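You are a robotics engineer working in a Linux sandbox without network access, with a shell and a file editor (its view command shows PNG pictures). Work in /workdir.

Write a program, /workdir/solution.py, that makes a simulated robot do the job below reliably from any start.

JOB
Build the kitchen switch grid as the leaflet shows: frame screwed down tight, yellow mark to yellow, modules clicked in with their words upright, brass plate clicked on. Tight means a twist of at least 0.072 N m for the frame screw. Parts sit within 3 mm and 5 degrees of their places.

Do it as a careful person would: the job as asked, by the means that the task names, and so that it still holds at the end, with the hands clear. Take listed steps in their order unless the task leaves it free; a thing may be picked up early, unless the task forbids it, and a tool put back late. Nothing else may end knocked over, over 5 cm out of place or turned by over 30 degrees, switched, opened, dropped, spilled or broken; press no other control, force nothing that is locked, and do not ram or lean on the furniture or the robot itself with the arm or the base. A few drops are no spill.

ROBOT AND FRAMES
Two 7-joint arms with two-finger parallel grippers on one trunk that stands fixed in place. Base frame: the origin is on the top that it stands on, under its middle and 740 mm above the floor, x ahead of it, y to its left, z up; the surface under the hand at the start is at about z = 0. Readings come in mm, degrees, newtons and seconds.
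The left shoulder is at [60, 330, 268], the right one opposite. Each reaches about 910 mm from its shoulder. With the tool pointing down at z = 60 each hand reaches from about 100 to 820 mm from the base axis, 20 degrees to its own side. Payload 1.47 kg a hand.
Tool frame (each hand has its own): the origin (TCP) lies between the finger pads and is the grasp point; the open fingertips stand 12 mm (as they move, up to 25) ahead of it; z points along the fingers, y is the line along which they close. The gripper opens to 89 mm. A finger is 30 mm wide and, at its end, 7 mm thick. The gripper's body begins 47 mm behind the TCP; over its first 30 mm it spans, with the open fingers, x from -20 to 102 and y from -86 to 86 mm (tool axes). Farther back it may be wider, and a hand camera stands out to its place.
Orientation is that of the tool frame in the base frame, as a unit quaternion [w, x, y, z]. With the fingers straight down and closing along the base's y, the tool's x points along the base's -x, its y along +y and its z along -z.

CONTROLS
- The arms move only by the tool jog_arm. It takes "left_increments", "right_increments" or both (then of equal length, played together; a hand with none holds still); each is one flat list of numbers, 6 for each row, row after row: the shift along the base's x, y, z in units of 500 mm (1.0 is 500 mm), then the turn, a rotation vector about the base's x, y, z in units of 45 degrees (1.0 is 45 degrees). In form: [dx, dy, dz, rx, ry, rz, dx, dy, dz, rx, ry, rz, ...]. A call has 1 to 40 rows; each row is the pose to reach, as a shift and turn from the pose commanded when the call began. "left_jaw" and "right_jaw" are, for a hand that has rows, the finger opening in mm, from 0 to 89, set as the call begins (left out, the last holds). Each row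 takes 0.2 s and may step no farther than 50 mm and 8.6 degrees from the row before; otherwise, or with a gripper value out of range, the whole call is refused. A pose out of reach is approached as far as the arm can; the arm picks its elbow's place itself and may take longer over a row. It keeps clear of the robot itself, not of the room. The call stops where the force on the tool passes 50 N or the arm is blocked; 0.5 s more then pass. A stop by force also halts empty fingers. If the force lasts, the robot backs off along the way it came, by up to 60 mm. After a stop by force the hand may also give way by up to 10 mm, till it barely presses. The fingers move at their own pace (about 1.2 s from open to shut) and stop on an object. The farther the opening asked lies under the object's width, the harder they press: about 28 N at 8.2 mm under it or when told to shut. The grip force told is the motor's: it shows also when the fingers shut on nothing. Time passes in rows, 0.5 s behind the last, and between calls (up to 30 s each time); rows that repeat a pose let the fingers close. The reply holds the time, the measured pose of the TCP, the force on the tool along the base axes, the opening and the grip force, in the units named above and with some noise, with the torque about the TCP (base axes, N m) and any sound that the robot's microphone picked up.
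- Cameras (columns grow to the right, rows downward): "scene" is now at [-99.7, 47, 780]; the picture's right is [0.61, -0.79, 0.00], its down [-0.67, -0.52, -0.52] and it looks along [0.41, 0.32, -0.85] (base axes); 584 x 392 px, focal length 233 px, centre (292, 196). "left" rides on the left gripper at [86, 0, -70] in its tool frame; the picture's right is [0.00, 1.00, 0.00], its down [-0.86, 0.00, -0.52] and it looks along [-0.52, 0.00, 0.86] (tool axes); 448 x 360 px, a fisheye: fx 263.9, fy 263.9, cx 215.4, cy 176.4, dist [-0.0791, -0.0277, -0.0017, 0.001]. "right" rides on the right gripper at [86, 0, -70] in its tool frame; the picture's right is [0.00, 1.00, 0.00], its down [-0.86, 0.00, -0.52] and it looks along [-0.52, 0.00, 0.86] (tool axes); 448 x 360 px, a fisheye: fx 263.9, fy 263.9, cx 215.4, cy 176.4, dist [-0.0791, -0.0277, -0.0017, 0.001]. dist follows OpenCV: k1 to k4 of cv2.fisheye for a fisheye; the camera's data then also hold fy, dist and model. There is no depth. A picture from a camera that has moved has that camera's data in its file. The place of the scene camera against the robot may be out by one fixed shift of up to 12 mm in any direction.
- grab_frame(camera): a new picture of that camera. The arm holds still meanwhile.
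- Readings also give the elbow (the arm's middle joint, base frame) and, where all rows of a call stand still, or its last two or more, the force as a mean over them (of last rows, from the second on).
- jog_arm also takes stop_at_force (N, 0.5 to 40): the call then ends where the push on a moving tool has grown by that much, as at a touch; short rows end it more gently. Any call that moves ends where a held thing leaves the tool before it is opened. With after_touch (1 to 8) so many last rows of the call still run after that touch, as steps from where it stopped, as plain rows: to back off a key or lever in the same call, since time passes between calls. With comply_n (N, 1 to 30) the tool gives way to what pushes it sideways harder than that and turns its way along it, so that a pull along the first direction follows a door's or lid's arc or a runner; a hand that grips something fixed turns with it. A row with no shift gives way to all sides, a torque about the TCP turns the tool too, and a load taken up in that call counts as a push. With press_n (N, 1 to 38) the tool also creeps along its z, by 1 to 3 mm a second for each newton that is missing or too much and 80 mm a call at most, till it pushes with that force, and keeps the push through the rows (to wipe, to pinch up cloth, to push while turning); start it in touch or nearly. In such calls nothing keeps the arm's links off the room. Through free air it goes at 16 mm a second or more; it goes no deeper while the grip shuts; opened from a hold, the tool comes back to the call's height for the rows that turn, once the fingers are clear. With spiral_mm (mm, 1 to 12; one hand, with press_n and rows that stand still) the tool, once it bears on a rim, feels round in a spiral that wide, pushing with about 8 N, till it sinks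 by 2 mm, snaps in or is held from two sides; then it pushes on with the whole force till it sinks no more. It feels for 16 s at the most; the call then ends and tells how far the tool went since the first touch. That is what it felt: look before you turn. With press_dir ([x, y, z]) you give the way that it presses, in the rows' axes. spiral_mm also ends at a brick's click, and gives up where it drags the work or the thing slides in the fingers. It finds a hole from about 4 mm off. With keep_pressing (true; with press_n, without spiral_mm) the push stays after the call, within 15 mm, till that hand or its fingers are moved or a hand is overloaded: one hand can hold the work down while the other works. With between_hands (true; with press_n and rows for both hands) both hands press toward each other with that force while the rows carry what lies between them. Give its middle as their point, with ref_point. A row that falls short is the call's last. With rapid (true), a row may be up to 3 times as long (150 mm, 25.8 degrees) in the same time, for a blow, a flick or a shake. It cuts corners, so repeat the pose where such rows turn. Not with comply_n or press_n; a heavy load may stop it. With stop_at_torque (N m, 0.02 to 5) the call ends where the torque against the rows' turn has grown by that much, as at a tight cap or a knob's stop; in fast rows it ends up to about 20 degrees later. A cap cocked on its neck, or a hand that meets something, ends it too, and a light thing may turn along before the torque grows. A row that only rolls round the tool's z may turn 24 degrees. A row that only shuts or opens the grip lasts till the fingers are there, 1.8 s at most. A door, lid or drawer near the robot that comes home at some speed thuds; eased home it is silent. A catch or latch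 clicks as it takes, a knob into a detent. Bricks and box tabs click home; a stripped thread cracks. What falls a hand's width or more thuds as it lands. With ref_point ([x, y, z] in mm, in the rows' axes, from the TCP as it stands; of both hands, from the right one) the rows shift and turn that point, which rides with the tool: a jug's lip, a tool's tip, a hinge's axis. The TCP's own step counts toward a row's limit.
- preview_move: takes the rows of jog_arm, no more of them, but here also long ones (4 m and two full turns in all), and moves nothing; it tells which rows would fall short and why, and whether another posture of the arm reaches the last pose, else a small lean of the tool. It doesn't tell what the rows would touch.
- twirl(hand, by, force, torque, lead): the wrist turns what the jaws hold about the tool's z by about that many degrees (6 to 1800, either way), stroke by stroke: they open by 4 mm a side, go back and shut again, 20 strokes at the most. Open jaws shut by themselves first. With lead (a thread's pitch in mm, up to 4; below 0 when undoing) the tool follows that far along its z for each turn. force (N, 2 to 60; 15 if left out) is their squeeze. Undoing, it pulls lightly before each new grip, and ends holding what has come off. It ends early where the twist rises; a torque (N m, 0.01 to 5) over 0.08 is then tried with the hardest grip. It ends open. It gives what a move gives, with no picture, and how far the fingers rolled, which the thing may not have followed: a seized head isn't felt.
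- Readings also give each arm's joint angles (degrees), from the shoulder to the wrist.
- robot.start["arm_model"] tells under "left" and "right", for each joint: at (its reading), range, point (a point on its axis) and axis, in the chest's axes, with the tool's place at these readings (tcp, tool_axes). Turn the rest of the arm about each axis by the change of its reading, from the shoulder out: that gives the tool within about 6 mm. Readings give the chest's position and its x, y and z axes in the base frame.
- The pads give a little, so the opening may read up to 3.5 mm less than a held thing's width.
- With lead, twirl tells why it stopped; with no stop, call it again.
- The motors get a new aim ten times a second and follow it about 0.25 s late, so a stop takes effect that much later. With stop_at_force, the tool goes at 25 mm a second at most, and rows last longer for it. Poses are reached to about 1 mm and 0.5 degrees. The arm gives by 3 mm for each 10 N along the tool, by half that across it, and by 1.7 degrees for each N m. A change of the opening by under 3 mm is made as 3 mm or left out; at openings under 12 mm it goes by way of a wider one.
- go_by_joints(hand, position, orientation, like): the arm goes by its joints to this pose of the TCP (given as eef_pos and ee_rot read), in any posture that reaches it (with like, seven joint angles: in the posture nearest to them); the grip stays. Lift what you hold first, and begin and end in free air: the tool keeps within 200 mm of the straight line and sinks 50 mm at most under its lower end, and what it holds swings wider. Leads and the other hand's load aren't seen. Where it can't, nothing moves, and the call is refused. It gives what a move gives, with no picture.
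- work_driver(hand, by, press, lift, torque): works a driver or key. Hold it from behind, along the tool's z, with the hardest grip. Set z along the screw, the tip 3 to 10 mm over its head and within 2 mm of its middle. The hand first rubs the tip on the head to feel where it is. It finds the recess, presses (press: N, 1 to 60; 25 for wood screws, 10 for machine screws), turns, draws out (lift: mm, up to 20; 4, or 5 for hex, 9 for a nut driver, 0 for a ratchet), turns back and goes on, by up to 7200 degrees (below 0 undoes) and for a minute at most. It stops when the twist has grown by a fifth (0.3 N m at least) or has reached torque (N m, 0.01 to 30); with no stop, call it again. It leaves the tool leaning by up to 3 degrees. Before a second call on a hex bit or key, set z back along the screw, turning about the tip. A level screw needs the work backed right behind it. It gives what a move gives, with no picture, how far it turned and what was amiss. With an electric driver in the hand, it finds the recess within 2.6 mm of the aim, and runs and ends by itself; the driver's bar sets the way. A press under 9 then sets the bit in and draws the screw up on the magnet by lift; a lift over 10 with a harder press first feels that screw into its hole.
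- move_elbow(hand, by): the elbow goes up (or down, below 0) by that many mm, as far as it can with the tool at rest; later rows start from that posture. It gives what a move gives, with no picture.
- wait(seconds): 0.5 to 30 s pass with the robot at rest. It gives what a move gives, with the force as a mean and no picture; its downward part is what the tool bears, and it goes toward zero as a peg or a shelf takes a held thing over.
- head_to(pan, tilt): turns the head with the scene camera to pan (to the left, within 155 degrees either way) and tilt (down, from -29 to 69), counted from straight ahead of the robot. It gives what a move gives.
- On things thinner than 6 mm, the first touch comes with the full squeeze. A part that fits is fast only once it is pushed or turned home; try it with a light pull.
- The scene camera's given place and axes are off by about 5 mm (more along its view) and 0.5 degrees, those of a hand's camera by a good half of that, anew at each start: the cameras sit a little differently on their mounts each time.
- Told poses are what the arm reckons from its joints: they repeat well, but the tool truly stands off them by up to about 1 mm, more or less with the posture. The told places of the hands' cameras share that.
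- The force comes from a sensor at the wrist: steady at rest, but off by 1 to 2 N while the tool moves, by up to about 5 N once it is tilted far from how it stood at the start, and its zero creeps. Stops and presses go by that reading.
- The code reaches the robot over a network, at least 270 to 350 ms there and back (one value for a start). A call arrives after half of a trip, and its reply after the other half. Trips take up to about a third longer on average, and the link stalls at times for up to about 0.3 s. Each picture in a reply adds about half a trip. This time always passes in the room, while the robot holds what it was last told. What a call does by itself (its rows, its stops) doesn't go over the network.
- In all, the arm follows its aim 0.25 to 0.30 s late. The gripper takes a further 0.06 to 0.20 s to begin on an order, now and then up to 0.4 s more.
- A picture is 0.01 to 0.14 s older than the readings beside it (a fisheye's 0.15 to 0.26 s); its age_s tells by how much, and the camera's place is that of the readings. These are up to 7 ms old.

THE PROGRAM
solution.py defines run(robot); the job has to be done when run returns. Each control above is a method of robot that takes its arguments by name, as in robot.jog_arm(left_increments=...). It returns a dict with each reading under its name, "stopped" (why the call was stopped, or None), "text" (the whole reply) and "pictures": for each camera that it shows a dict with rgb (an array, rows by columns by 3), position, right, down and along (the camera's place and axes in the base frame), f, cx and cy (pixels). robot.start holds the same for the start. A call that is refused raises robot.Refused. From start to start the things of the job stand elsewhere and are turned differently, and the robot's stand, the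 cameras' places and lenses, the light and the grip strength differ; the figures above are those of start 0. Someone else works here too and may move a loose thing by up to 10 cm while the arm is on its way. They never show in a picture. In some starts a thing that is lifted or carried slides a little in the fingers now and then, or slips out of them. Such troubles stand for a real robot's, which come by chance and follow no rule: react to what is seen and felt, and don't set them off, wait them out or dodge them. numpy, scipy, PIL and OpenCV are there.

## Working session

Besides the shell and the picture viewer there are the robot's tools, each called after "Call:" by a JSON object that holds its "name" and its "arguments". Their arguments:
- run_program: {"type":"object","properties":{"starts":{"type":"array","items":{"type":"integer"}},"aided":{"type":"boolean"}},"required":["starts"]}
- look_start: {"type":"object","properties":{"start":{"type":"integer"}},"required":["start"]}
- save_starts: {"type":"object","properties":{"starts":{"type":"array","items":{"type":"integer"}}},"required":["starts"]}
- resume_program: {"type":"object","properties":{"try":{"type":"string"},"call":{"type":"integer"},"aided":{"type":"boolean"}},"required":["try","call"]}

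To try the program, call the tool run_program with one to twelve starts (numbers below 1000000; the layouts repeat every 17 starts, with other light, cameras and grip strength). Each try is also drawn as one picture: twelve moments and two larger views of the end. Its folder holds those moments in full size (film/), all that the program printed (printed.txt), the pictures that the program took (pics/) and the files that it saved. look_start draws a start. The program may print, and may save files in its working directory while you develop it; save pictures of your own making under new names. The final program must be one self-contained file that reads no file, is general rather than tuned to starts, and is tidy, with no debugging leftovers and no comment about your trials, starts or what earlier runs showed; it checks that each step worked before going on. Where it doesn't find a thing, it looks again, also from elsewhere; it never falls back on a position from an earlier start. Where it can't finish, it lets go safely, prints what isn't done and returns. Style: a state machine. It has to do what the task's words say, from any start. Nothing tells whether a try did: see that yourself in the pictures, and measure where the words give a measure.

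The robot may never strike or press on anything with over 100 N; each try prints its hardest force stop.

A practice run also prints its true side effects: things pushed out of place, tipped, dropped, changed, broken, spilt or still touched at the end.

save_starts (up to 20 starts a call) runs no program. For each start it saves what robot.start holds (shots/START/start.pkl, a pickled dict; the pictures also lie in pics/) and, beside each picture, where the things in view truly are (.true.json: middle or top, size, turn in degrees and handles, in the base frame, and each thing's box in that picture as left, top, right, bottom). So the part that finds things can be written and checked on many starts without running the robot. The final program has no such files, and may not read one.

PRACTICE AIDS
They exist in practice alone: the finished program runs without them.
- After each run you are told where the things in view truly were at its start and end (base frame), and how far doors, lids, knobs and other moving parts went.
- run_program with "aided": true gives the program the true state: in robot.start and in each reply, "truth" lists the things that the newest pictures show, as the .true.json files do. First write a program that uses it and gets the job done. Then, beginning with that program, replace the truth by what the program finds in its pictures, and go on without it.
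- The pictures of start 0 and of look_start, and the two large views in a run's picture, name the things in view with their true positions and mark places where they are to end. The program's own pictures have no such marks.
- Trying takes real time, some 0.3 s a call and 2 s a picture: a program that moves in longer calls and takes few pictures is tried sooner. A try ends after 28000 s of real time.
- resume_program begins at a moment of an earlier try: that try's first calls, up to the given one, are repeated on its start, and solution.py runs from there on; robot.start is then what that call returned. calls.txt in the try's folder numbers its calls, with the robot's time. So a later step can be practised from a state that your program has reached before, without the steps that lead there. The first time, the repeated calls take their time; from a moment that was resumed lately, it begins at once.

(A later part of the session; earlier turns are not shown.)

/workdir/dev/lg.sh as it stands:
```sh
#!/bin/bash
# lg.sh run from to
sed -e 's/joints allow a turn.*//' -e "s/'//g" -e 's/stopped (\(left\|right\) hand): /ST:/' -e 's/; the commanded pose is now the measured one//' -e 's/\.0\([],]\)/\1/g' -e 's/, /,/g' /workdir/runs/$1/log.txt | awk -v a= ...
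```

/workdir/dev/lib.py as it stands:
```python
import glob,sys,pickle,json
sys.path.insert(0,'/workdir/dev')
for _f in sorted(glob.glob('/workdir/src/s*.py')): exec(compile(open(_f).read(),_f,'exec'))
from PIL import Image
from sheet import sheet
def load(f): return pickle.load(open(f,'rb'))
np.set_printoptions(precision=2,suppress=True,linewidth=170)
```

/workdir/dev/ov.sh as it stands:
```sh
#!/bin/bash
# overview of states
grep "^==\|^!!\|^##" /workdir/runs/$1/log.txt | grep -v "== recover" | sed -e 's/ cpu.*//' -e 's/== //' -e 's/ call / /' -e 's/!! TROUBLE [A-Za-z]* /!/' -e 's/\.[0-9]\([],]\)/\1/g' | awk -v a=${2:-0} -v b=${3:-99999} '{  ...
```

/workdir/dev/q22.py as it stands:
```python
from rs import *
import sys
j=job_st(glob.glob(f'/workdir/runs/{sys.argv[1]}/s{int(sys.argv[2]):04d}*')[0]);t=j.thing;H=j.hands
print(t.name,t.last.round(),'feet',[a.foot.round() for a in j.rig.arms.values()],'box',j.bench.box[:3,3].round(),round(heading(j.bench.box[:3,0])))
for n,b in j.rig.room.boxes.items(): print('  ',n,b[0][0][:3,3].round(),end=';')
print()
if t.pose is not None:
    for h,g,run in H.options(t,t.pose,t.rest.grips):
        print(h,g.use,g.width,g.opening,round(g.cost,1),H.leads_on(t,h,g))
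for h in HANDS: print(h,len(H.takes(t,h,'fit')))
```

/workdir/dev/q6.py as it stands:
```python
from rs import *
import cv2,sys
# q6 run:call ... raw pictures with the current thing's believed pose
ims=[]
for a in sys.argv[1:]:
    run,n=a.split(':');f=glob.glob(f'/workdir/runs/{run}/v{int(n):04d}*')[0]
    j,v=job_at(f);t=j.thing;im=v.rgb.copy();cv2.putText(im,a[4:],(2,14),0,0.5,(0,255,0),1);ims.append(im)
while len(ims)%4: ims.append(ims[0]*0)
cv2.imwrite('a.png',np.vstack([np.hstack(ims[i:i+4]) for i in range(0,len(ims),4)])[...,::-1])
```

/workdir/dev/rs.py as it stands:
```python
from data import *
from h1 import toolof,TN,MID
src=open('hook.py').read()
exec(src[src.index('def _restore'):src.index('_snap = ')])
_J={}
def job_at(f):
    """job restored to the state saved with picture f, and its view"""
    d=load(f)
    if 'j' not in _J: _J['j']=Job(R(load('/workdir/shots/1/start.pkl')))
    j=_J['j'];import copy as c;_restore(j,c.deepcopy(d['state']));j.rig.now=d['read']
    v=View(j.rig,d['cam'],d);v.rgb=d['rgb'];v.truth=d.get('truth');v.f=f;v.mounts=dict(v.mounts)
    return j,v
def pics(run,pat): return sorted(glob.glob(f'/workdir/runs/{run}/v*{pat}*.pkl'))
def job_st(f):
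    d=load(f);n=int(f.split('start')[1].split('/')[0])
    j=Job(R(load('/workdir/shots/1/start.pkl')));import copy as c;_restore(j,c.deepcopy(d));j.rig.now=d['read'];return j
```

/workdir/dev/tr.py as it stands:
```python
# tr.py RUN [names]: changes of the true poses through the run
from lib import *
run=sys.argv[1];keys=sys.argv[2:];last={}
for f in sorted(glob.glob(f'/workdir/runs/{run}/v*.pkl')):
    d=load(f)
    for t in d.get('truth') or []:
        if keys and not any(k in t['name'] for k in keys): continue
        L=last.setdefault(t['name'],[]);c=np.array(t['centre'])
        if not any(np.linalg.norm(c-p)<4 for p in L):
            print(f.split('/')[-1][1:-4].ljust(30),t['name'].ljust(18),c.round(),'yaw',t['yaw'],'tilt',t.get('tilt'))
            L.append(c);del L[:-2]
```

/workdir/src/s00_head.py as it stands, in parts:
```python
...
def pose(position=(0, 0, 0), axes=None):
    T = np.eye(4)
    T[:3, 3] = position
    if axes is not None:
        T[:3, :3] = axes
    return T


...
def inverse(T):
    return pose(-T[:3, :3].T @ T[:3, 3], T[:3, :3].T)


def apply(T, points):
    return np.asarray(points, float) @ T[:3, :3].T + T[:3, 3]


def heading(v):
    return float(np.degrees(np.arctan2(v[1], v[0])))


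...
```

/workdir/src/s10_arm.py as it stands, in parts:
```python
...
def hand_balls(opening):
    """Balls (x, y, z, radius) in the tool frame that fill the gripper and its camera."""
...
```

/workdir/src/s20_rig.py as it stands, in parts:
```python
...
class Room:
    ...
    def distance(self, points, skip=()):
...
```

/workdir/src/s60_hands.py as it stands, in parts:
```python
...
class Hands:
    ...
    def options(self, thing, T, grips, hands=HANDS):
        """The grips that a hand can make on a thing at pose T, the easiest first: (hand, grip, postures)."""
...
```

```bash
cd /workdir/dev && python3 q22.py 033_start52 740 | tail -3; python3 q22.py 033_start39 1178 | (head -2; tail -3); ./lg.sh 033_start39 1165 1200 220
```

```text
right shift 38 46 23.0 False
left 0
right 0
brass plate [457. 340.  31.] feet [array([ 60., 330.,   0.]), array([  60., -330.,    0.])] box [340.  49.  -0.] -90
   left foot [ 60. 330.  12.];   right foot [  60. -330.   12.];   post [ 0.  0. 20.];   box [345.  49.   9.];   bolts [257. 153.  22.];   leaflet [ 680. -140.  104.];   wall [988.  49. 750.];   frame rest [272. 362.  11.];   brass plate rest [455. 290.  11.];   block [ 415. -166.   10.];   frame [340.  50.  56.];   left screw [340. 105.  53.];   right screw [340.  -6.  52.];   screwdriver [ 415. -356.    7.];   oven switch [371.  81.  51.];   hob switch [372.  53.  62.];   fridge switch [371.  19.  51.];   neon [309.  81.  51.];   middle fuse [309.  50.  51.];   right fuse [309.  19.  51.];
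  1165 t2782 jog_a r {press_n: 26,comply_n: 3,d: [0,0,0,0,0,0]} [309.6,17.4,89.9] F [-2,-1.5,24.5] Tz 0.02 w 31.9  heard: snap
  1166 t2784 jog_a r {press_n: 1,comply_n: 1,d: [0,0,0,0,0,0]} [309.6,17.3,89.9] F [-0.5,-1.2,5.9] Tz 0.06 w 31.9  
  1167 t2785 jog_a r {press_n: 1,comply_n: 1,d: [0,0,0,0,0,0]} [309.6,17.3,89.9] F [-0.2,-0.9,3.1] Tz 0.04 w 31.9  
  1168 t2787 jog_a r {right_jaw: 42,d: [0,0,0,0,0,0]} [309.5,17.3,89] F [-0.2,0,0.4] Tz 0.05 w 42.2  
  1169 t2789 jog_a r {d: [-0.4,-1.2,74.1,0,0,0]} [309.5,15.7,163.1] F [0,-0.1,0.5] Tz 0.05 w 42.2  
== pick_brassplate call 1169 cpu 246
  1171 t2793 jog_a l {left_jaw: 48,d: [0,0,0,0,0,0]} [491.3,329.3,122.2] F [-1.4,-1.8,-0.5] Tz -0.02 w 47.9  
  1172 preview every row is in reach
   grip left fit 38 48 lean 0 [459.8,327.5,30.9] True
  1173 snap left
   settle 0.67 rest 0 [-2.9,12.8,-0.1] 88
  1174 t2796 jog_a l {d: [-3.6,9,-0.8,0.3,-0,-5.5]} [487.3,338.7,122.3] F [-1,-1.8,-0.5] Tz -0.03 w 47.9  
  1175 t2797 jog_a l {d: [-0,0,-40,0,0,0]} [487.8,338.2,82.4] F [-1.3,-1.4,-0.5] Tz -0.04 w 47.9  
  1176 t2801 jog_a l {stop_at_force: 3,d: [-0,0,-35,0,0,0]} [487.6,338.2,47.1] F [-1.3,-1.5,-0.5] Tz -0.03 w 47.9  
  1177 t2804 jog_a l {left_jaw: 0,d: [0,0,0,0,0,0]} [487.8,338.3,47.4] F [-1.2,-1.1,-0.3] Tz -0.01 w 38.0  
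  1178 t2806 jog_a l {d: [0,-0,70,0,0,0]} [487.5,338.1,116.9] F [-1.2,-1.7,-1.8] Tz -0.03 w 38.0  
== fit_brassplate call 1178 cpu 246
!! TROUBLE Askew the left hand cannot fit the brass plate from this grip
== recover_brassplate call 1178 cpu 246
  1179 t2807 wait r {seconds: 0.5} [309.4,15.7,163] F [0,-0.1,0.5] Tz 0.05 w 42.2  
== shift_brassplate call 1179 cpu 246
## DROP brass plate [555,302,203.7]
  1182 t2815 jog_a l {left_jaw: 50,d: [0,0,0,0,0,0]} [580.7,293.6,226.2] F [-1.5,-1.5,-0.7] Tz 0.02 w 50.5  heard: thud
  1183 t2818 jog_a l {left_jaw: 0,d: [0,0,0,0,0,0]} [580.7,293.6,226.2] F [-1.5,-1.5,-0.8] Tz 0.02 w 0.0  
!! TROUBLE Trouble DROP brass plate
== recover_brassplate call 1183 cpu 246
  1184 t2819 wait r {seconds: 0.5} [364.1,-504.8,295.4] F [0.1,-0.1,0.6] Tz 0.05 w 42.2  
  1185 t2821 jog_a l {left_jaw: 48,d: [0,0,0,0,0,0]} [580.7,293.6,226.2] F [-1.6,-1.7,-0.7] Tz 0.03 w 47.9  
== find_brassplate call 1185 cpu 246
  1187 snap left
   settle 0.73 rest 1 [46.4,-44,53.9] 103
  1189 snap left
   settle 0.12 rest 1 [-0.4,6.2,-66.9] 65
  1191 snap left
   settle 0.73 rest 1 [51.6,46,65.2] 64
  1193 snap left
   settle 0.12 rest 1 [-6.4,-9.1,-78.2] 67
  1195 snap left
  1197 snap left
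  1199 snap left
```

```bash
cd /workdir && for r in runs/02[5-9]_* runs/03[0-3]_*; do [ -f $r/log.txt ] && awk -v r=${r#runs/} '/^==/{st=$2; n0=$4} /left the tool/ && !/TROUBLE/ {match($0,/\[[-0-9., ]*\] F/); print r, st, "call", $1-n0, $3, substr($0,RSTART,RLENGTH)} /slipped out/{print r, st, "slipped(check)"}' $r/log.txt; done; for r in runs/03[12]_*; do echo -n "${r#runs/}: "; grep -c "== shift" $r/log.txt; done | tr '\n' ' '
```

```text
027_start2 hand_over_rightscrew call 2 go_by [195.0, 59.0, 107.8] F
028_start0 fit_rightfuse call 2 go_by [257.1, 124.9, 199.2] F
028_start6 fit_ovenswitch call 2 jog_a [371.5, 82.9, 147.2] F
028_start6 pick_brassplate call 10 jog_a [504.2, 331.8, 118.5] F
028_start6 pick_brassplate call 9 jog_a [466.3, 301.1, 116.8] F
031_start18 hand_over_rightscrew call 2 go_by [423.6, -125.5, 122.2] F
031_start19 pick_neon call 9 jog_a [222.7, -315.6, 95.8] F
031_start20 hand_over_leftscrew call 2 go_by [192.9, -23.8, 250.4] F
031_start20 pick_screwdriver call 10 jog_a [207.7, -463.8, 94.3] F
031_start27 fit_rightscrew call 11 jog_a [341.7, -202.4, 93.5] F
031_start27 put_back_screwdriver call 1 go_by [335.2, 19.7, 235.1] F
031_start29 fit_frame call 8 jog_a [373.1, -49.5, 97.9] F
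031_start30 hand_over_leftscrew call 9 jog_a [300.9, 74.9, 159.3] F
031_start30 hand_over_leftscrew slipped(check)
032_start18 fit_fridgeswitch call 2 go_by [304.0, -102.7, 166.6] F
032_start18 hand_over_middlefuse call 2 go_by [158.5, 124.2, 99.4] F
032_start18 fit_brassplate call 2 go_by [392.7, 66.3, 144.2] F
032_start18 fit_brassplate slipped(check)
032_start30 hand_over_leftscrew call 2 go_by [295.0, 105.7, 141.8] F
032_start30 fit_leftscrew call 12 jog_a [335.7, 2.6, 94.0] F
032_start30 pick_screwdriver call 10 jog_a [280.5, -478.3, 97.4] F
032_start30 hand_over_ovenswitch call 3 go_by [469.8, -154.9, 107.3] F
032_start36 fit_ovenswitch call 2 go_by [198.1, 19.3, 166.4] F
032_start37 pick_leftscrew call 13 jog_a [468.6, -358.6, 93.4] F
033_start39 pick_hobswitch call 9 jog_a [371.9, 61.8, 135.7] F
033_start45 pick_screwdriver call 8 jog_a [322.8, -367.1, 87.2] F
033_start45 pick_screwdriver call 8 jog_a [323.9, -366.6, 96.9] F
033_start45 pick_hobswitch call 8 jog_a [152.6, -53.9, 95.1] F
033_start45 fit_neon call 22 jog_a [306.9, 84.3, 120.4] F
033_start46 hand_over_rightscrew call 11 jog_a [297.8, 122.6, 159.7] F
033_start46 fit_rightscrew slipped(check)
033_start46 pick_hobswitch call 8 jog_a [220.8, -19.7, 90.6] F
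033_start52 pick_screwdriver call 8 jog_a [323.9, -368.5, 97.7] F
033_start52 fit_ovenswitch call 2 go_by [302.5, -113.6, 166.3] F
033_start52 pick_hobswitch call 8 jog_a [173.3, -74.0, 96.5] F
031_start18: 0 031_start19: 1 031_start20: 1 031_start21: 0 031_start23: 0 031_start24: 1 031_start26: 0 031_start27: 0 031_start29: 0 031_start30: 0 031_start31: 0 031_start33: 0 032_start18: 1 032_start19: 1 032_start21: 0 032_start24: 1 032_start26: 5 032_start29: 0 032_start30: 2 032_start34: 0 032_start35: 5 032_start36: 1 032_start37: 2 032_start38: 0 
```

```bash
cd /workdir/dev && ./ov.sh 033_start46 | fold -w 220; python3 tr.py 033_start46 | grep -v "^0001\|^00[0-4]" | awk '{ if ($0 !~ /hand_over|fit_/) print }' | cut -c1-100
```

```text
find_box 0; survey 1; pick_frame 47; fit_frame 55; ## DROP frame [339, -35, 117]; !DROP frame; find_frame 60; pick_frame 64; shift_frame 72; ## DROP frame [257, 53, 122]; !DROP frame; find_frame 78; pick_frame 83; fit_fr
ame 92; pick_leftscrew 105; hand_over_leftscrew 115; fit_leftscrew 126; ## DROP left screw [296, 94, 134]; !DROP left screw; find_leftscrew 132; pick_leftscrew 136; !no hand gets at the left screw; find_leftscrew 137; pi
ck_leftscrew 141; !no hand gets at the left screw; find_leftscrew 142; pick_leftscrew 146; !no hand gets at the left screw; find_leftscrew 147; pick_leftscrew 151; !no hand gets at the left screw; find_leftscrew 152; pic
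k_leftscrew 182; !no hand gets at the left screw; find_leftscrew 183; pick_leftscrew 189; !no hand gets at the left screw; find_leftscrew 190; pick_leftscrew 198; !no hand gets at the left screw; ## GAVE UP left screw; p
ick_rightscrew 198; hand_over_rightscrew 212; ## DROP right screw [492, -51, 77]; !DROP right screw; find_rightscrew 218; pick_rightscrew 223; !the right screw is not where it was; find_rightscrew 228; pick_rightscrew 23
2; !the fingers close to 0.0 mm on the right screw; pick_rightscrew 243; !the fingers close to 0.0 mm on the right screw; pick_rightscrew 255; hand_over_rightscrew 275; fit_rightscrew 291; !the right screw has slipped ou
t of the fingers; find_rightscrew 296; pick_rightscrew 301; !the right screw is not where it was; find_rightscrew 306; pick_rightscrew 310; hand_over_rightscrew 319; fit_rightscrew 330; secure_rightscrew 341; pick_screwd
river 349; hand_over_screwdriver 358; fit_screwdriver 369; ## DROP screwdriver [339, -84, 269]; !DROP screwdriver; find_screwdriver 375; pick_screwdriver 417; !no hand gets at the screwdriver; find_screwdriver 418; pick_
screwdriver 430; !no hand gets at the screwdriver; find_screwdriver 431; pick_screwdriver 435; !no hand gets at the screwdriver; find_screwdriver 436; pick_screwdriver 440; !no hand gets at the screwdriver; find_screwdri
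ver 441; pick_screwdriver 514; !no hand gets at the screwdriver; find_screwdriver 515; pick_screwdriver 519; !no hand gets at the screwdriver; find_screwdriver 520; pick_screwdriver 524; !no hand gets at the screwdriver;
 ## GAVE UP screwdriver; pick_ovenswitch 524; !the fingers land on something at the oven switc; pick_ovenswitch 532; !the fingers land on something at the oven switc; pick_ovenswitch 542; shift_ovenswitch 552; ## DROP ov
en switch [473, -170, 160]; !DROP oven switch; find_ovenswitch 557; pick_ovenswitch 561; shift_ovenswitch 569; pick_ovenswitch 576; hand_over_ovenswitch 584; fit_ovenswitch 594; pick_hobswitch 623; !the left hand was sto
pped: stopped in row 5 (le; find_hobswitch 633; pick_hobswitch 649; shift_hobswitch 659; ## DROP hob switch [172, 51, 90]; !DROP hob switch; find_hobswitch 664; pick_hobswitch 678; shift_hobswitch 687; pick_hobswitch 693
; fit_hobswitch 706; pick_fridgeswitch 730; hand_over_fridgeswitch 740; fit_fridgeswitch 750; ## DROP fridge switch [303, 99, 138]; !DROP fridge switch; find_fridgeswitch 755; pick_fridgeswitch 760; !the fingers land on 
something at the fridge swi; pick_fridgeswitch 769; !the fingers land on something at the fridge swi; pick_fridgeswitch 778; !the fingers land on something at the fridge swi; pick_fridgeswitch 786; !the fingers land on s
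omething at the fridge swi; find_fridgeswitch 796; pick_fridgeswitch 857; !the fingers land on something at the fridge swi; pick_fridgeswitch 870; !the fridge switch is not where it was; find_fridgeswitch 875; pick_fridg
eswitch 880; !the fridge switch is not where it was; ## GAVE UP fridge switch; pick_neon 884; hand_over_neon 892; ## DROP neon [302, 35, 144]; !DROP neon; find_neon 898; pick_neon 933; !the fingers land on something at t
he neon; pick_neon 941; !the fingers land on something at the neon; pick_neon 950; !the fingers land on something at the neon; pick_neon 959; !the fingers land on something at the neon; find_neon 969; pick_neon 1033; !th
e fingers land on something at the neon; pick_neon 1041; !the fingers land on something at the neon; pick_neon 1049; !the fingers land on something at the neon; ## GAVE UP neon; pick_middlefuse 1057; hand_over_middlefuse
 1066; fit_middlefuse 1076; ## DROP middle fuse [302, -36, 120]; !DROP middle fuse; find_middlefuse 1081; pick_middlefuse 1085; shift_middlefuse 1093; pick_middlefuse 1100; fit_middlefuse 1109; pick_rightfuse 1142; hand_
over_rightfuse 1150; fit_rightfuse 1163; ## DROP right fuse [230, 13, 154]; !DROP right fuse; find_rightfuse 1170; pick_rightfuse 1176; shift_rightfuse 1188; pick_rightfuse 1194; hand_over_rightfuse 1202; fit_rightfuse 1
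212; pick_brassplate 1231; fit_brassplate 1239; ## DROP brass plate [437, 46, 128]; !DROP brass plate; find_brassplate 1246; pick_brassplate 1281; fit_brassplate 1289; ## DROP brass plate [402, -19, 123]; !DROP brass pla
te; find_brassplate 1294; pick_brassplate 1331; shift_brassplate 1339; pick_brassplate 1345; fit_brassplate 1355; secure_brassplate 1366; !the plate does not click on; find_brassplate 1379; secure_brassplate 1384; !the p
late does not click on; find_brassplate 1396; secure_brassplate 1400; !the plate does not click on; find_brassplate 1412; secure_brassplate 1416; !the plate does not click on; find_brassplate 1428; secure_brassplate 1432
; clear 1449; 
0062_find_frame                grid frame         [340. -32.  61.] yaw -90.0 tilt 4
0081_find_frame                grid frame         [256.  58.  38.] yaw 21.0 tilt 30
0081_find_frame                batten rest        [251. 217.  11.] yaw -110.0 tilt 0
0081_find_frame                batten rest        [491. 187.  11.] yaw -75.0 tilt 0
0134_find_leftscrew            frame screw        [261.  75.   3.] yaw -131.0 tilt 83
0299_find_rightscrew           frame screw        [305.  87.   3.] yaw -5.0 tilt 83
0299_find_rightscrew           frame screw        [261.  75.   3.] yaw -131.0 tilt 83
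0353_pick_screwdriver          frame screw        [ 340. -106.   54.] yaw 91.0 tilt 0
0378_find_screwdriver          cross screwdriver  [349.  43.  59.] yaw -91.0 tilt 33
0559_find_ovenswitch           oven switch        [ 403. -205.   13.] yaw -178.0 tilt 83
0576_shift_ovenswitch          oven switch        [173.  75.  13.] yaw 46.0 tilt 83
0627_pick_hobswitch            oven switch        [371. -19.  60.] yaw -90.0 tilt 1
0627_pick_hobswitch            cross screwdriver  [351.  56.  54.] yaw -103.0 tilt 30
0637_find_hobswitch            hob switch         [207. -15.  13.] yaw 71.0 tilt 83
0666_find_hobswitch            hob switch         [49. 63. 13.] yaw -169.0 tilt 83
0693_shift_hobswitch           oven switch        [172.  75.  19.] yaw -135.0 tilt 0
0736_pick_fridgeswitch         oven switch        [370. -50.  59.] yaw -90.0 tilt 0
0758_find_fridgeswitch         fridge switch      [322. 116.  17.] yaw 93.0 tilt 172
0874_pick_fridgeswitch         cross screwdriver  [356.  61.  52.] yaw -116.0 tilt 65
0900_find_neon                 fridge switch      [329. 168.  13.] yaw -107.0 tilt 83
0900_find_neon                 neon indicator     [351. 109.  20.] yaw -33.0 tilt 82
0900_find_neon                 cross screwdriver  [364.  59.  52.] yaw -118.0 tilt 28
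1054_pick_neon                 cross screwdriver  [361.  65.  49.] yaw -131.0 tilt 26
1083_find_middlefuse           fuse module        [306. -31.  80.] yaw -93.0 tilt 0
1100_shift_middlefuse          fuse module        [173. -75.  18.] yaw -180.0 tilt 0
1100_shift_middlefuse          cross screwdriver  [357.  68.  47.] yaw -135.0 tilt 25
1105_pick_middlefuse           fuse module        [ 196. -435.   12.] yaw -12.0 tilt 83
1146_pick_rightfuse            fuse module        [309. -50.  58.] yaw -90.0 tilt 0
1172_find_rightfuse            fuse module        [ 91. -35.  12.] yaw -175.0 tilt 83
1172_find_rightfuse            fuse module        [309. -50.  58.] yaw -90.0 tilt 0
1194_shift_rightfuse           fuse module        [172. -75.  12.] yaw -180.0 tilt 83
1235_pick_brassplate           fuse module        [309. -81.  58.] yaw -90.0 tilt 1
1248_find_brassplate           brass cover plate  [459.  38.  44.] yaw -64.0 tilt 24
1248_find_brassplate           cross screwdriver  [348.  76.  43.] yaw -142.0 tilt 23
1297_find_brassplate           brass cover plate  [398. -12.  66.] yaw -77.0 tilt 12
1345_shift_brassplate          brass cover plate  [ 293. -301.    5.] yaw -90.0 tilt 0
1382_find_brassplate           brass cover plate  [340. -50.  71.] yaw -90.0 tilt 3
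1414_find_brassplate           neon indicator     [349. 113.  20.] yaw -38.0 tilt 82
1449_secure_brassplate         neon indicator     [346. 119.  20.] yaw -49.0 tilt 82
1449_secure_brassplate         brass cover plate  [339. -50.  67.] yaw -90.0 tilt 0
1449_secure_brassplate         cross screwdriver  [343.  84.  23.] yaw -150.0 tilt 7
```

```bash
cd /workdir/dev && cat > q23.py <<'E'
from rs import *
import sys
j=job_st(glob.glob(f'/workdir/runs/{sys.argv[1]}/s{int(sys.argv[2]):04d}*pick*')[0]);t=j.thing;H=j.hands;rig=j.rig
print(t.name,t.last.round(1),'in box',apply(inverse(j.bench.box),t.last).round(1),'yaw',round(heading((inverse(j.bench.box)@t.pose)[:3,2])), 'pose z',t.pose[2,3].round(1))
res=[]
for g in t.rest.grips:
    T=t.pose@g.tool;b=hand_balls(g.opening);c=apply(T,b[:,:3]);tips=np.outer(b[:,3]<6,Z)
    d={n:(rig.room.distance(c+2.5*tips,[m for m in rig.room.boxes if m!=n])-b[:,3]).min() for n in rig.room.boxes if n!=t.name}
    n=min(d,key=d.get);res.append((round(d[n],1),n,g.use,g.opening,round(g.cost,1)))
for r in sorted(res,reverse=True)[:8]: print(r)
print(len(H.options(t,t.pose,t.rest.grips)))
E
python3 q23.py 033_start46 136; python3 q23.py 033_start52 190;  python3 q23.py 033_start52 283; python3 q23.py 033_start46 417; python3 q6.py 033_start46:134 033_start46:136 033_start46:378 033_start46:417; ./lg.sh 033_start46 132 137; ./lg.sh 033_start46 375 380;
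```

```text
left screw [260.4  75.1   3.5] in box [-125.3  -79.5    3.6] yaw -105 pose z 4.5
(np.float64(-2.2), 'box', 'shift', 36, 14.5)
(np.float64(-2.2), 'box', 'shift', 36, 12.5)
(np.float64(-2.9), 'box', 'shift', 36, 17.5)
(np.float64(-2.9), 'box', 'shift', 36, 15.5)
(np.float64(-4.2), 'box', 'shift', 36, 12.0)
(np.float64(-4.2), 'box', 'shift', 36, 10.0)
(np.float64(-4.4), 'box', 'shift', 36, 21.0)
(np.float64(-4.6), 'box', 'shift', 36, 11.0)
0
left screw [ 387.5 -136.4    3.5] in box [186.1  47.2   3.6] yaw -20 pose z 4.5
(np.float64(-3.1), 'oven switch', 'shift', 36, 14.5)
(np.float64(-3.1), 'oven switch', 'shift', 36, 12.5)
(np.float64(-3.2), 'block', 'shift', 36, 26.0)
(np.float64(-3.2), 'block', 'shift', 36, 24.0)
(np.float64(-3.8), 'oven switch', 'shift', 36, 11.0)
(np.float64(-3.8), 'oven switch', 'shift', 36, 9.0)
(np.float64(-5.1), 'oven switch', 'shift', 36, 21.0)
(np.float64(-5.1), 'oven switch', 'shift', 36, 19.0)
0
right screw [ 387.5 -137.3    3.5] in box [187.   47.2   3.6] yaw -15 pose z 4.5
(np.float64(-2.2), 'block', 'shift', 36, 14.5)
(np.float64(-2.2), 'block', 'shift', 36, 12.5)
(np.float64(-3.1), 'block', 'shift', 36, 11.0)
(np.float64(-3.1), 'block', 'shift', 36, 9.0)
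(np.float64(-3.2), 'block', 'shift', 36, 26.0)
(np.float64(-3.2), 'block', 'shift', 36, 24.0)
(np.float64(-4.4), 'oven switch', 'shift', 36, 21.0)
(np.float64(-4.4), 'oven switch', 'shift', 36, 19.0)
0
screwdriver [356.7  86.8  15. ] in box [-137.1   16.8   15.1] yaw -167 pose z 3.3
(np.float64(-9.4), 'box', 'pass', 55, 2.0)
(np.float64(-9.4), 'box', 'pass', 55, 0.0)
(np.float64(-9.5), 'box', 'pass', 55, 7.0)
(np.float64(-9.5), 'box', 'pass', 55, 5.0)
(np.float64(-9.5), 'box', 'pass', 55, 5.0)
(np.float64(-9.5), 'box', 'pass', 55, 3.0)
(np.float64(-10.0), 'box', 'pass', 55, 12.0)
(np.float64(-10.0), 'box', 'pass', 55, 10.0)
0
  132 t319 jog_a l {left_jaw: 22,d: [0,0,0,0,0,0]} [298.6,112.9,157.3] F [-0.1,-0.4,-0.3] Tz 0.02 w 22.1  
== find_leftscrew call 132 cpu 48
  134 snap left
  136 snap left
   settle 0.7 rest 0 [-1.5,0.8,0] 165
== pick_leftscrew call 136 cpu 50
!! TROUBLE Trouble no hand gets at the left screw
== recover_leftscrew call 136 cpu 51
  137 t331 wait r {seconds: 0.5} [364.5,-504.1,294.5] F [-0.7,-0.1,-0.3] Tz 0.03 w 16.0  
== find_leftscrew call 137 cpu 51
  375 t998 jog_a l {left_jaw: 55,d: [0,0,0,0,0,0]} [340.4,-83,291] F [-0.1,0,-0.2] Tz 0.0 w 55.2  
== find_screwdriver call 375 cpu 118
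  378 snap right
   settle 0.3 rest 0 [9.1,-5.3,-18.9] 92
   settle 0.22 rest 0 [-14.1,0.8,-18.9] 180
   settle 0.14 rest 0 [-3.3,5.1,-18.9] -101
  380 snap right
   settle 0.26 rest 0 [-7,-5.7,-0] 93
```

View /workdir/dev/a.png

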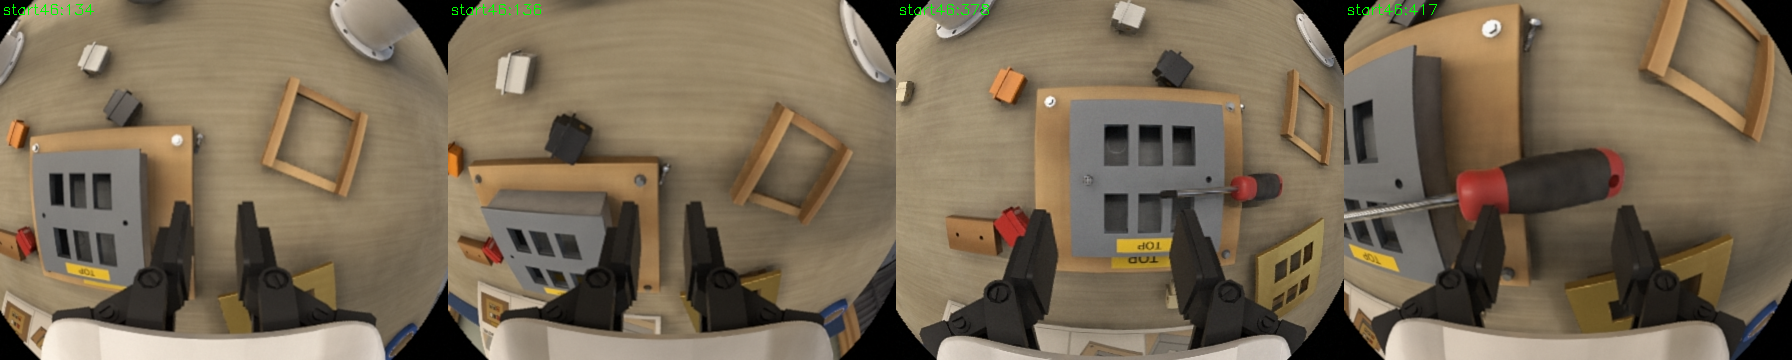

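```bash
cd /workdir/dev && for r in 033_start39 033_start42 033_start45 033_start49 033_start52 031_start18 031_start20 031_start27 031_start30 032_start30 032_start37; do echo $r; python3 tr.py $r "frame screw" | grep "find_.*screw " | cut -c1-90; done; ./lg.sh 033_start52 127 200 150 | grep -v "^ *[0-9]* t" | tr '\n' ';' | sed 's/  */ /g' | cut -c1-2500
```

```text
033_start39
0001_find_box                  frame screw        [439. -92.   3.] yaw -55.0 tilt 83
0001_find_box                  frame screw        [ 349. -263.    3.] yaw -51.0 tilt 83
0138_find_leftscrew            frame screw        [439. -92.   3.] yaw -55.0 tilt 83
0157_find_leftscrew            frame screw        [ 426. -231.    3.] yaw -173.0 tilt 83
0255_find_rightscrew           frame screw        [439. -92.   3.] yaw -55.0 tilt 83
0382_find_rightscrew           frame screw        [310. -60.  21.] yaw -19.0 tilt 83
033_start42
0001_find_box                  frame screw        [305. -46.   3.] yaw 89.0 tilt 83
0001_find_box                  frame screw        [322.  63.   3.] yaw -89.0 tilt 83
033_start45
0001_find_box                  frame screw        [ 312. -180.    3.] yaw -112.0 tilt 83
0151_find_leftscrew            frame screw        [335.   9.  24.] yaw 74.0 tilt 83
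0454_find_rightscrew           frame screw        [335. -41.  21.] yaw 58.0 tilt 83
1438_find_fridgeswitch         frame screw        [342.   7.  24.] yaw 63.0 tilt 83
1438_find_fridgeswitch         frame screw        [335. -41.  21.] yaw 58.0 tilt 83
033_start49
0001_find_box                  frame screw        [331. -29.   3.] yaw -77.0 tilt 83
0001_find_box                  frame screw        [ 255. -124.    4.] yaw 164.0 tilt 83
0119_find_leftscrew            frame screw        [289. -98.   3.] yaw -115.0 tilt 83
0185_find_rightscrew           frame screw        [340. 306.  54.] yaw 76.0 tilt 0
0185_find_rightscrew           frame screw        [348. 114.   3.] yaw -38.0 tilt 83
0260_find_screwdriver          frame screw        [340. 194.  54.] yaw -78.0 tilt 0
0286_find_screwdriver          frame screw        [340. 306.  54.] yaw 78.0 tilt 0
033_start52
0129_find_leftscrew            frame screw        [ 377. -146.   11.] yaw 69.0 tilt 126
0132_find_leftscrew            frame screw        [501.  34.   3.] yaw -77.0 tilt 83
0270_find_rightscrew           frame screw        [322. -41.  30.] yaw 89.0 tilt 0
0597_find_ovenswitch           frame screw        [ 370. -149.    3.] yaw 101.0 tilt 83
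031_start18
0001_find_box                  frame screw        [501.  34.   3.] yaw -77.0 tilt 83
0001_find_box                  frame screw        [ 517. -137.    3.] yaw 74.0 tilt 83
0127_find_rightscrew           frame screw        [340. 106.  54.] yaw 34.0 tilt 0
0127_find_rightscrew           frame screw        [460. -77.   3.] yaw -121.0 tilt 83
031_start20
0001_find_box                  frame screw        [ 352. -349.    3.] yaw -22.0 tilt 83
0001_find_box                  frame screw        [ 470. -345.    3.] yaw -160.0 tilt 83
0083_find_leftscrew            frame screw        [179.  77.   3.] yaw -145.0 tilt 83
031_start27
0001_find_box                  frame screw        [ 333. -461.    3.] yaw 114.0 tilt 83
0001_find_box                  frame screw        [ 135. -175.    3.] yaw -14.0 tilt 83
031_start30
0001_find_box                  frame screw        [ 180. -137.    3.] yaw -117.0 tilt 83
0001_find_box                  frame screw        [ 464. -221.    3.] yaw 7.0 tilt 83
0093_find_leftscrew            frame screw        [275. 119.   3.] yaw 5.0 tilt 83
0093_find_leftscrew            frame screw        [ 464. -221.    3.] yaw 7.0 tilt 83
032_start30
0001_find_box                  frame screw        [ 180. -137.    3.] yaw -117.0 tilt 83
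0001_find_box                  frame screw        [ 464. -221.    3.] yaw 7.0 tilt 83
0082_find_leftscrew            frame screw        [130.  24.   3.] yaw -80.0 tilt 83
0187_find_screwdriver          frame screw        [340.   6.  54.] yaw -62.0 tilt 0
032_start37
0001_find_box                  frame screw        [ 352. -349.    3.] yaw -22.0 tilt 83
0081_find_leftscrew            frame screw        [ 469. -358.    3.] yaw -158.0 tilt 83
0083_find_leftscrew            frame screw        [ 352. -349.    3.] yaw -22.0 tilt 83
== find_leftscrew call 127 cpu 52; 129 snap right; 132 snap left; settle 0.45 rest 0 [2.2,13.5,0] -90; 135 snap left; settle 0.47 rest 0 [2.2,2.2,0] 85; 138 snap right; settle 0.48 rest 0 [9,10.5,0] -90; 140 snap right; 142 snap right; settle 0.32 rest 0 [-1.5,-0.8,0] 0; 144 snap left; settle 0.5 rest 0 [1.5,2.3,0] 90; 146 snap right; settle 0.37 rest 0 [2.2,10.5,0] -110; 148 snap left; 150 snap left; 152 snap left; 154 snap left; 156 snap left; 158 snap right; 160 snap right; 162 snap right; 164 snap right; 166 snap right; 168 snap right; settle 0.39 rest 0 [10.5,-12,0] -100; 170 snap right; settle 0.53 rest 0 [12.8,-3.8,0] 95;== pick_leftscrew call 170 cpu 66; 173 preview every row is in reach; grip right shift 4 36 lean 0 [453,-193.1,3.5] False; 174 snap right; settle 0.43 rest 0 [-11.2,0,0] 85;!! TROUBLE Trouble the left screw is not where it was;== recover_leftscrew call 174 cpu 68;== find_leftscrew call 175 cpu 68; 177 snap right; 179 snap right; settle 0.55 rest 0 [12.8,-5.2,0] 95;== pick_leftscrew call 179 cpu 70; 182 preview every row is in reach; grip right shift 4 36 lean 0 [453.2,-192.9,3.5] False; 183 snap right; settle 0.41 rest 0 [-12,-3.8,0] 85;!! TROUBLE Trouble the left screw is not where it was;== recover_leftscrew call 183 cpu 72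;== find_leftscrew call 184 cpu 72; 186 snap right; 188 snap right; settle 0.42 rest 0 [10.5,-12,0] -100; 190 snap right; settle 0.53 rest 0 [5.2,9,0] -110;== pick_leftscrew call 190 cpu 74;!! TROUBLE Trouble no hand gets at the left screw;== recover_leftscrew call 190 cpu 76;== find_leftscrew call 191 cpu 76; 193 snap right; 195 snap right; settle 0.39 rest 0 [-9.8,0,0] 0; 197 snap right; settle 0.51 rest 0 [14.2,2.2,0] 120;== pick_leftscrew call 197 cpu 78;!! TROUBLE Trouble no hand gets at the left screw;== recover_leftscrew call 197 cpu 80;== find_leftscrew call 198 cpu 80; 200 snap left;
```

```bash
cd /workdir/dev && ./ov.sh 032_start26 | tr ';' '\n' | grep -B1 -A1 "shift" | tr '\n' ';' | cut -c1-900; echo; ./ov.sh 032_start35 | tr ';' '\n' | grep -B1 -A1 "shift" | tr '\n' ';' | cut -c1-900; echo; ./ov.sh 033_start42; ./lg.sh 033_start42 60 73 170; cat ed.py
```

```text
 pick_leftscrew 71; shift_leftscrew 81; pick_leftscrew 90;--; pick_ovenswitch 355; shift_ovenswitch 369; pick_ovenswitch 375;--; !the fingers meet something at the hob switch; shift_hobswitch 458; pick_hobswitch 466;--; !the fingers meet something at the fridge switch; shift_fridgeswitch 550; pick_fridgeswitch 558;--; pick_middlefuse 634; shift_middlefuse 642; pick_middlefuse 648;

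 !the other arm cannot make room for the left one; shift_screwdriver 225; !the other arm cannot make room for the left one;--; !the other arm cannot make room for the left one; shift_screwdriver 231; !the other arm cannot make room for the left one;--; !the other arm cannot make room for the left one; shift_screwdriver 237; !the other arm cannot make room for the left one;--; !the other arm cannot make room for the left one; shift_screwdriver 243; !the other arm cannot make room for the left one;--; !the other arm cannot make room for the left one; shift_screwdriver 249; !the other arm cannot make room for the left one;

find_box 0; survey 1; pick_frame 46; fit_frame 54; ## DROP frame [570, -36, 117]; !DROP frame; find_frame 59; pick_frame 64; shift_frame 72; !out of reach of the right arm; shift_frame 73; !out of reach of the right arm; shift_frame 74; !out of reach of the right arm; shift_frame 75; !out of reach of the right arm; shift_frame 76; !out of reach of the right arm; shift_frame 77; !out of reach of the right arm; shift_frame 78; !out of reach of the right arm; ## GAVE UP frame; give_up_frame 78; !out of reach of the right arm; clear_frame 78; 
  62 snap right
   settle 0.65 rest 1 [25.8,8.4,-1.3] 2
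  64 snap right
   settle 0.64 rest 1 [-0,0.2,-0.2] 2
== pick_frame call 64 cpu 33
  66 t171 jog_a r {right_jaw: 50,d: [0,0,0,0,0,0]} [569.3,-1.9,160.8] F [0.1,-0.1,0] Tz -0.01 w 50.1  
  67 preview every row is in reach
   grip right fit 40 50 lean 0 [570.7,-32.7,70] False
  68 snap right
   settle 0.64 rest 0 [-0,-0.1,-0.2] 2
  69 t174 jog_a r {d: [0.4,-0,-40.5,-0,0.3,0.1]} [570.3,-1.9,119.8] F [0,0.2,0.1] Tz 0.0 w 50.1  
  70 t179 jog_a r {stop_at_force: 3,d: [-0,0,-35,0,0,0]} [570.4,-1.8,84.6] F [0.1,-0.1,0.2] Tz -0.01 w 50.1  
  71 t181 jog_a r {right_jaw: 0,d: [0,0,0,0,0,0]} [570.3,-1.9,84.6] F [-0.2,-0.2,0.4] Tz 0.02 w 39.9  
  72 t183 jog_a r {d: [0,-0,70,0,0,0]} [570,-2,154.8] F [0,0,-1] Tz -0.01 w 39.9  
== shift_frame call 72 cpu 35
!! TROUBLE Refusal out of reach of the right arm
== recover_frame call 72 cpu 35
  73 t184 wait r {seconds: 0.5} [570,-2.1,154.6] F [0.1,0,-1.1] Tz -0.01 w 39.9  
== shift_frame call 73 cpu 35
!! TROUBLE Refusal out of reach of the right arm
== recover_frame call 73 cpu 35
def sub(f,*pairs):
    p='/workdir/'+f if '/' in f else __import__('glob').glob(f'/workdir/src/{f}*.py')[0]
    s=open(p).read()
    for a,b in zip(pairs[::2],pairs[1::2]):
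        assert s.count(a)==1,(f,s.count(a),a[:70])
        s=s.replace(a,b)
    open(p,'w').write(s)
def between(f,a,b,new):
    p=__import__('glob').glob(f'/workdir/src/{f}*.py')[0];s=open(p).read()
    assert s.count(a)==1,(f,a);i=s.index(a);k=len(s) if b is None else s.index(b,i)
    open(p,'w').write(s[:i]+new+s[k:])
```

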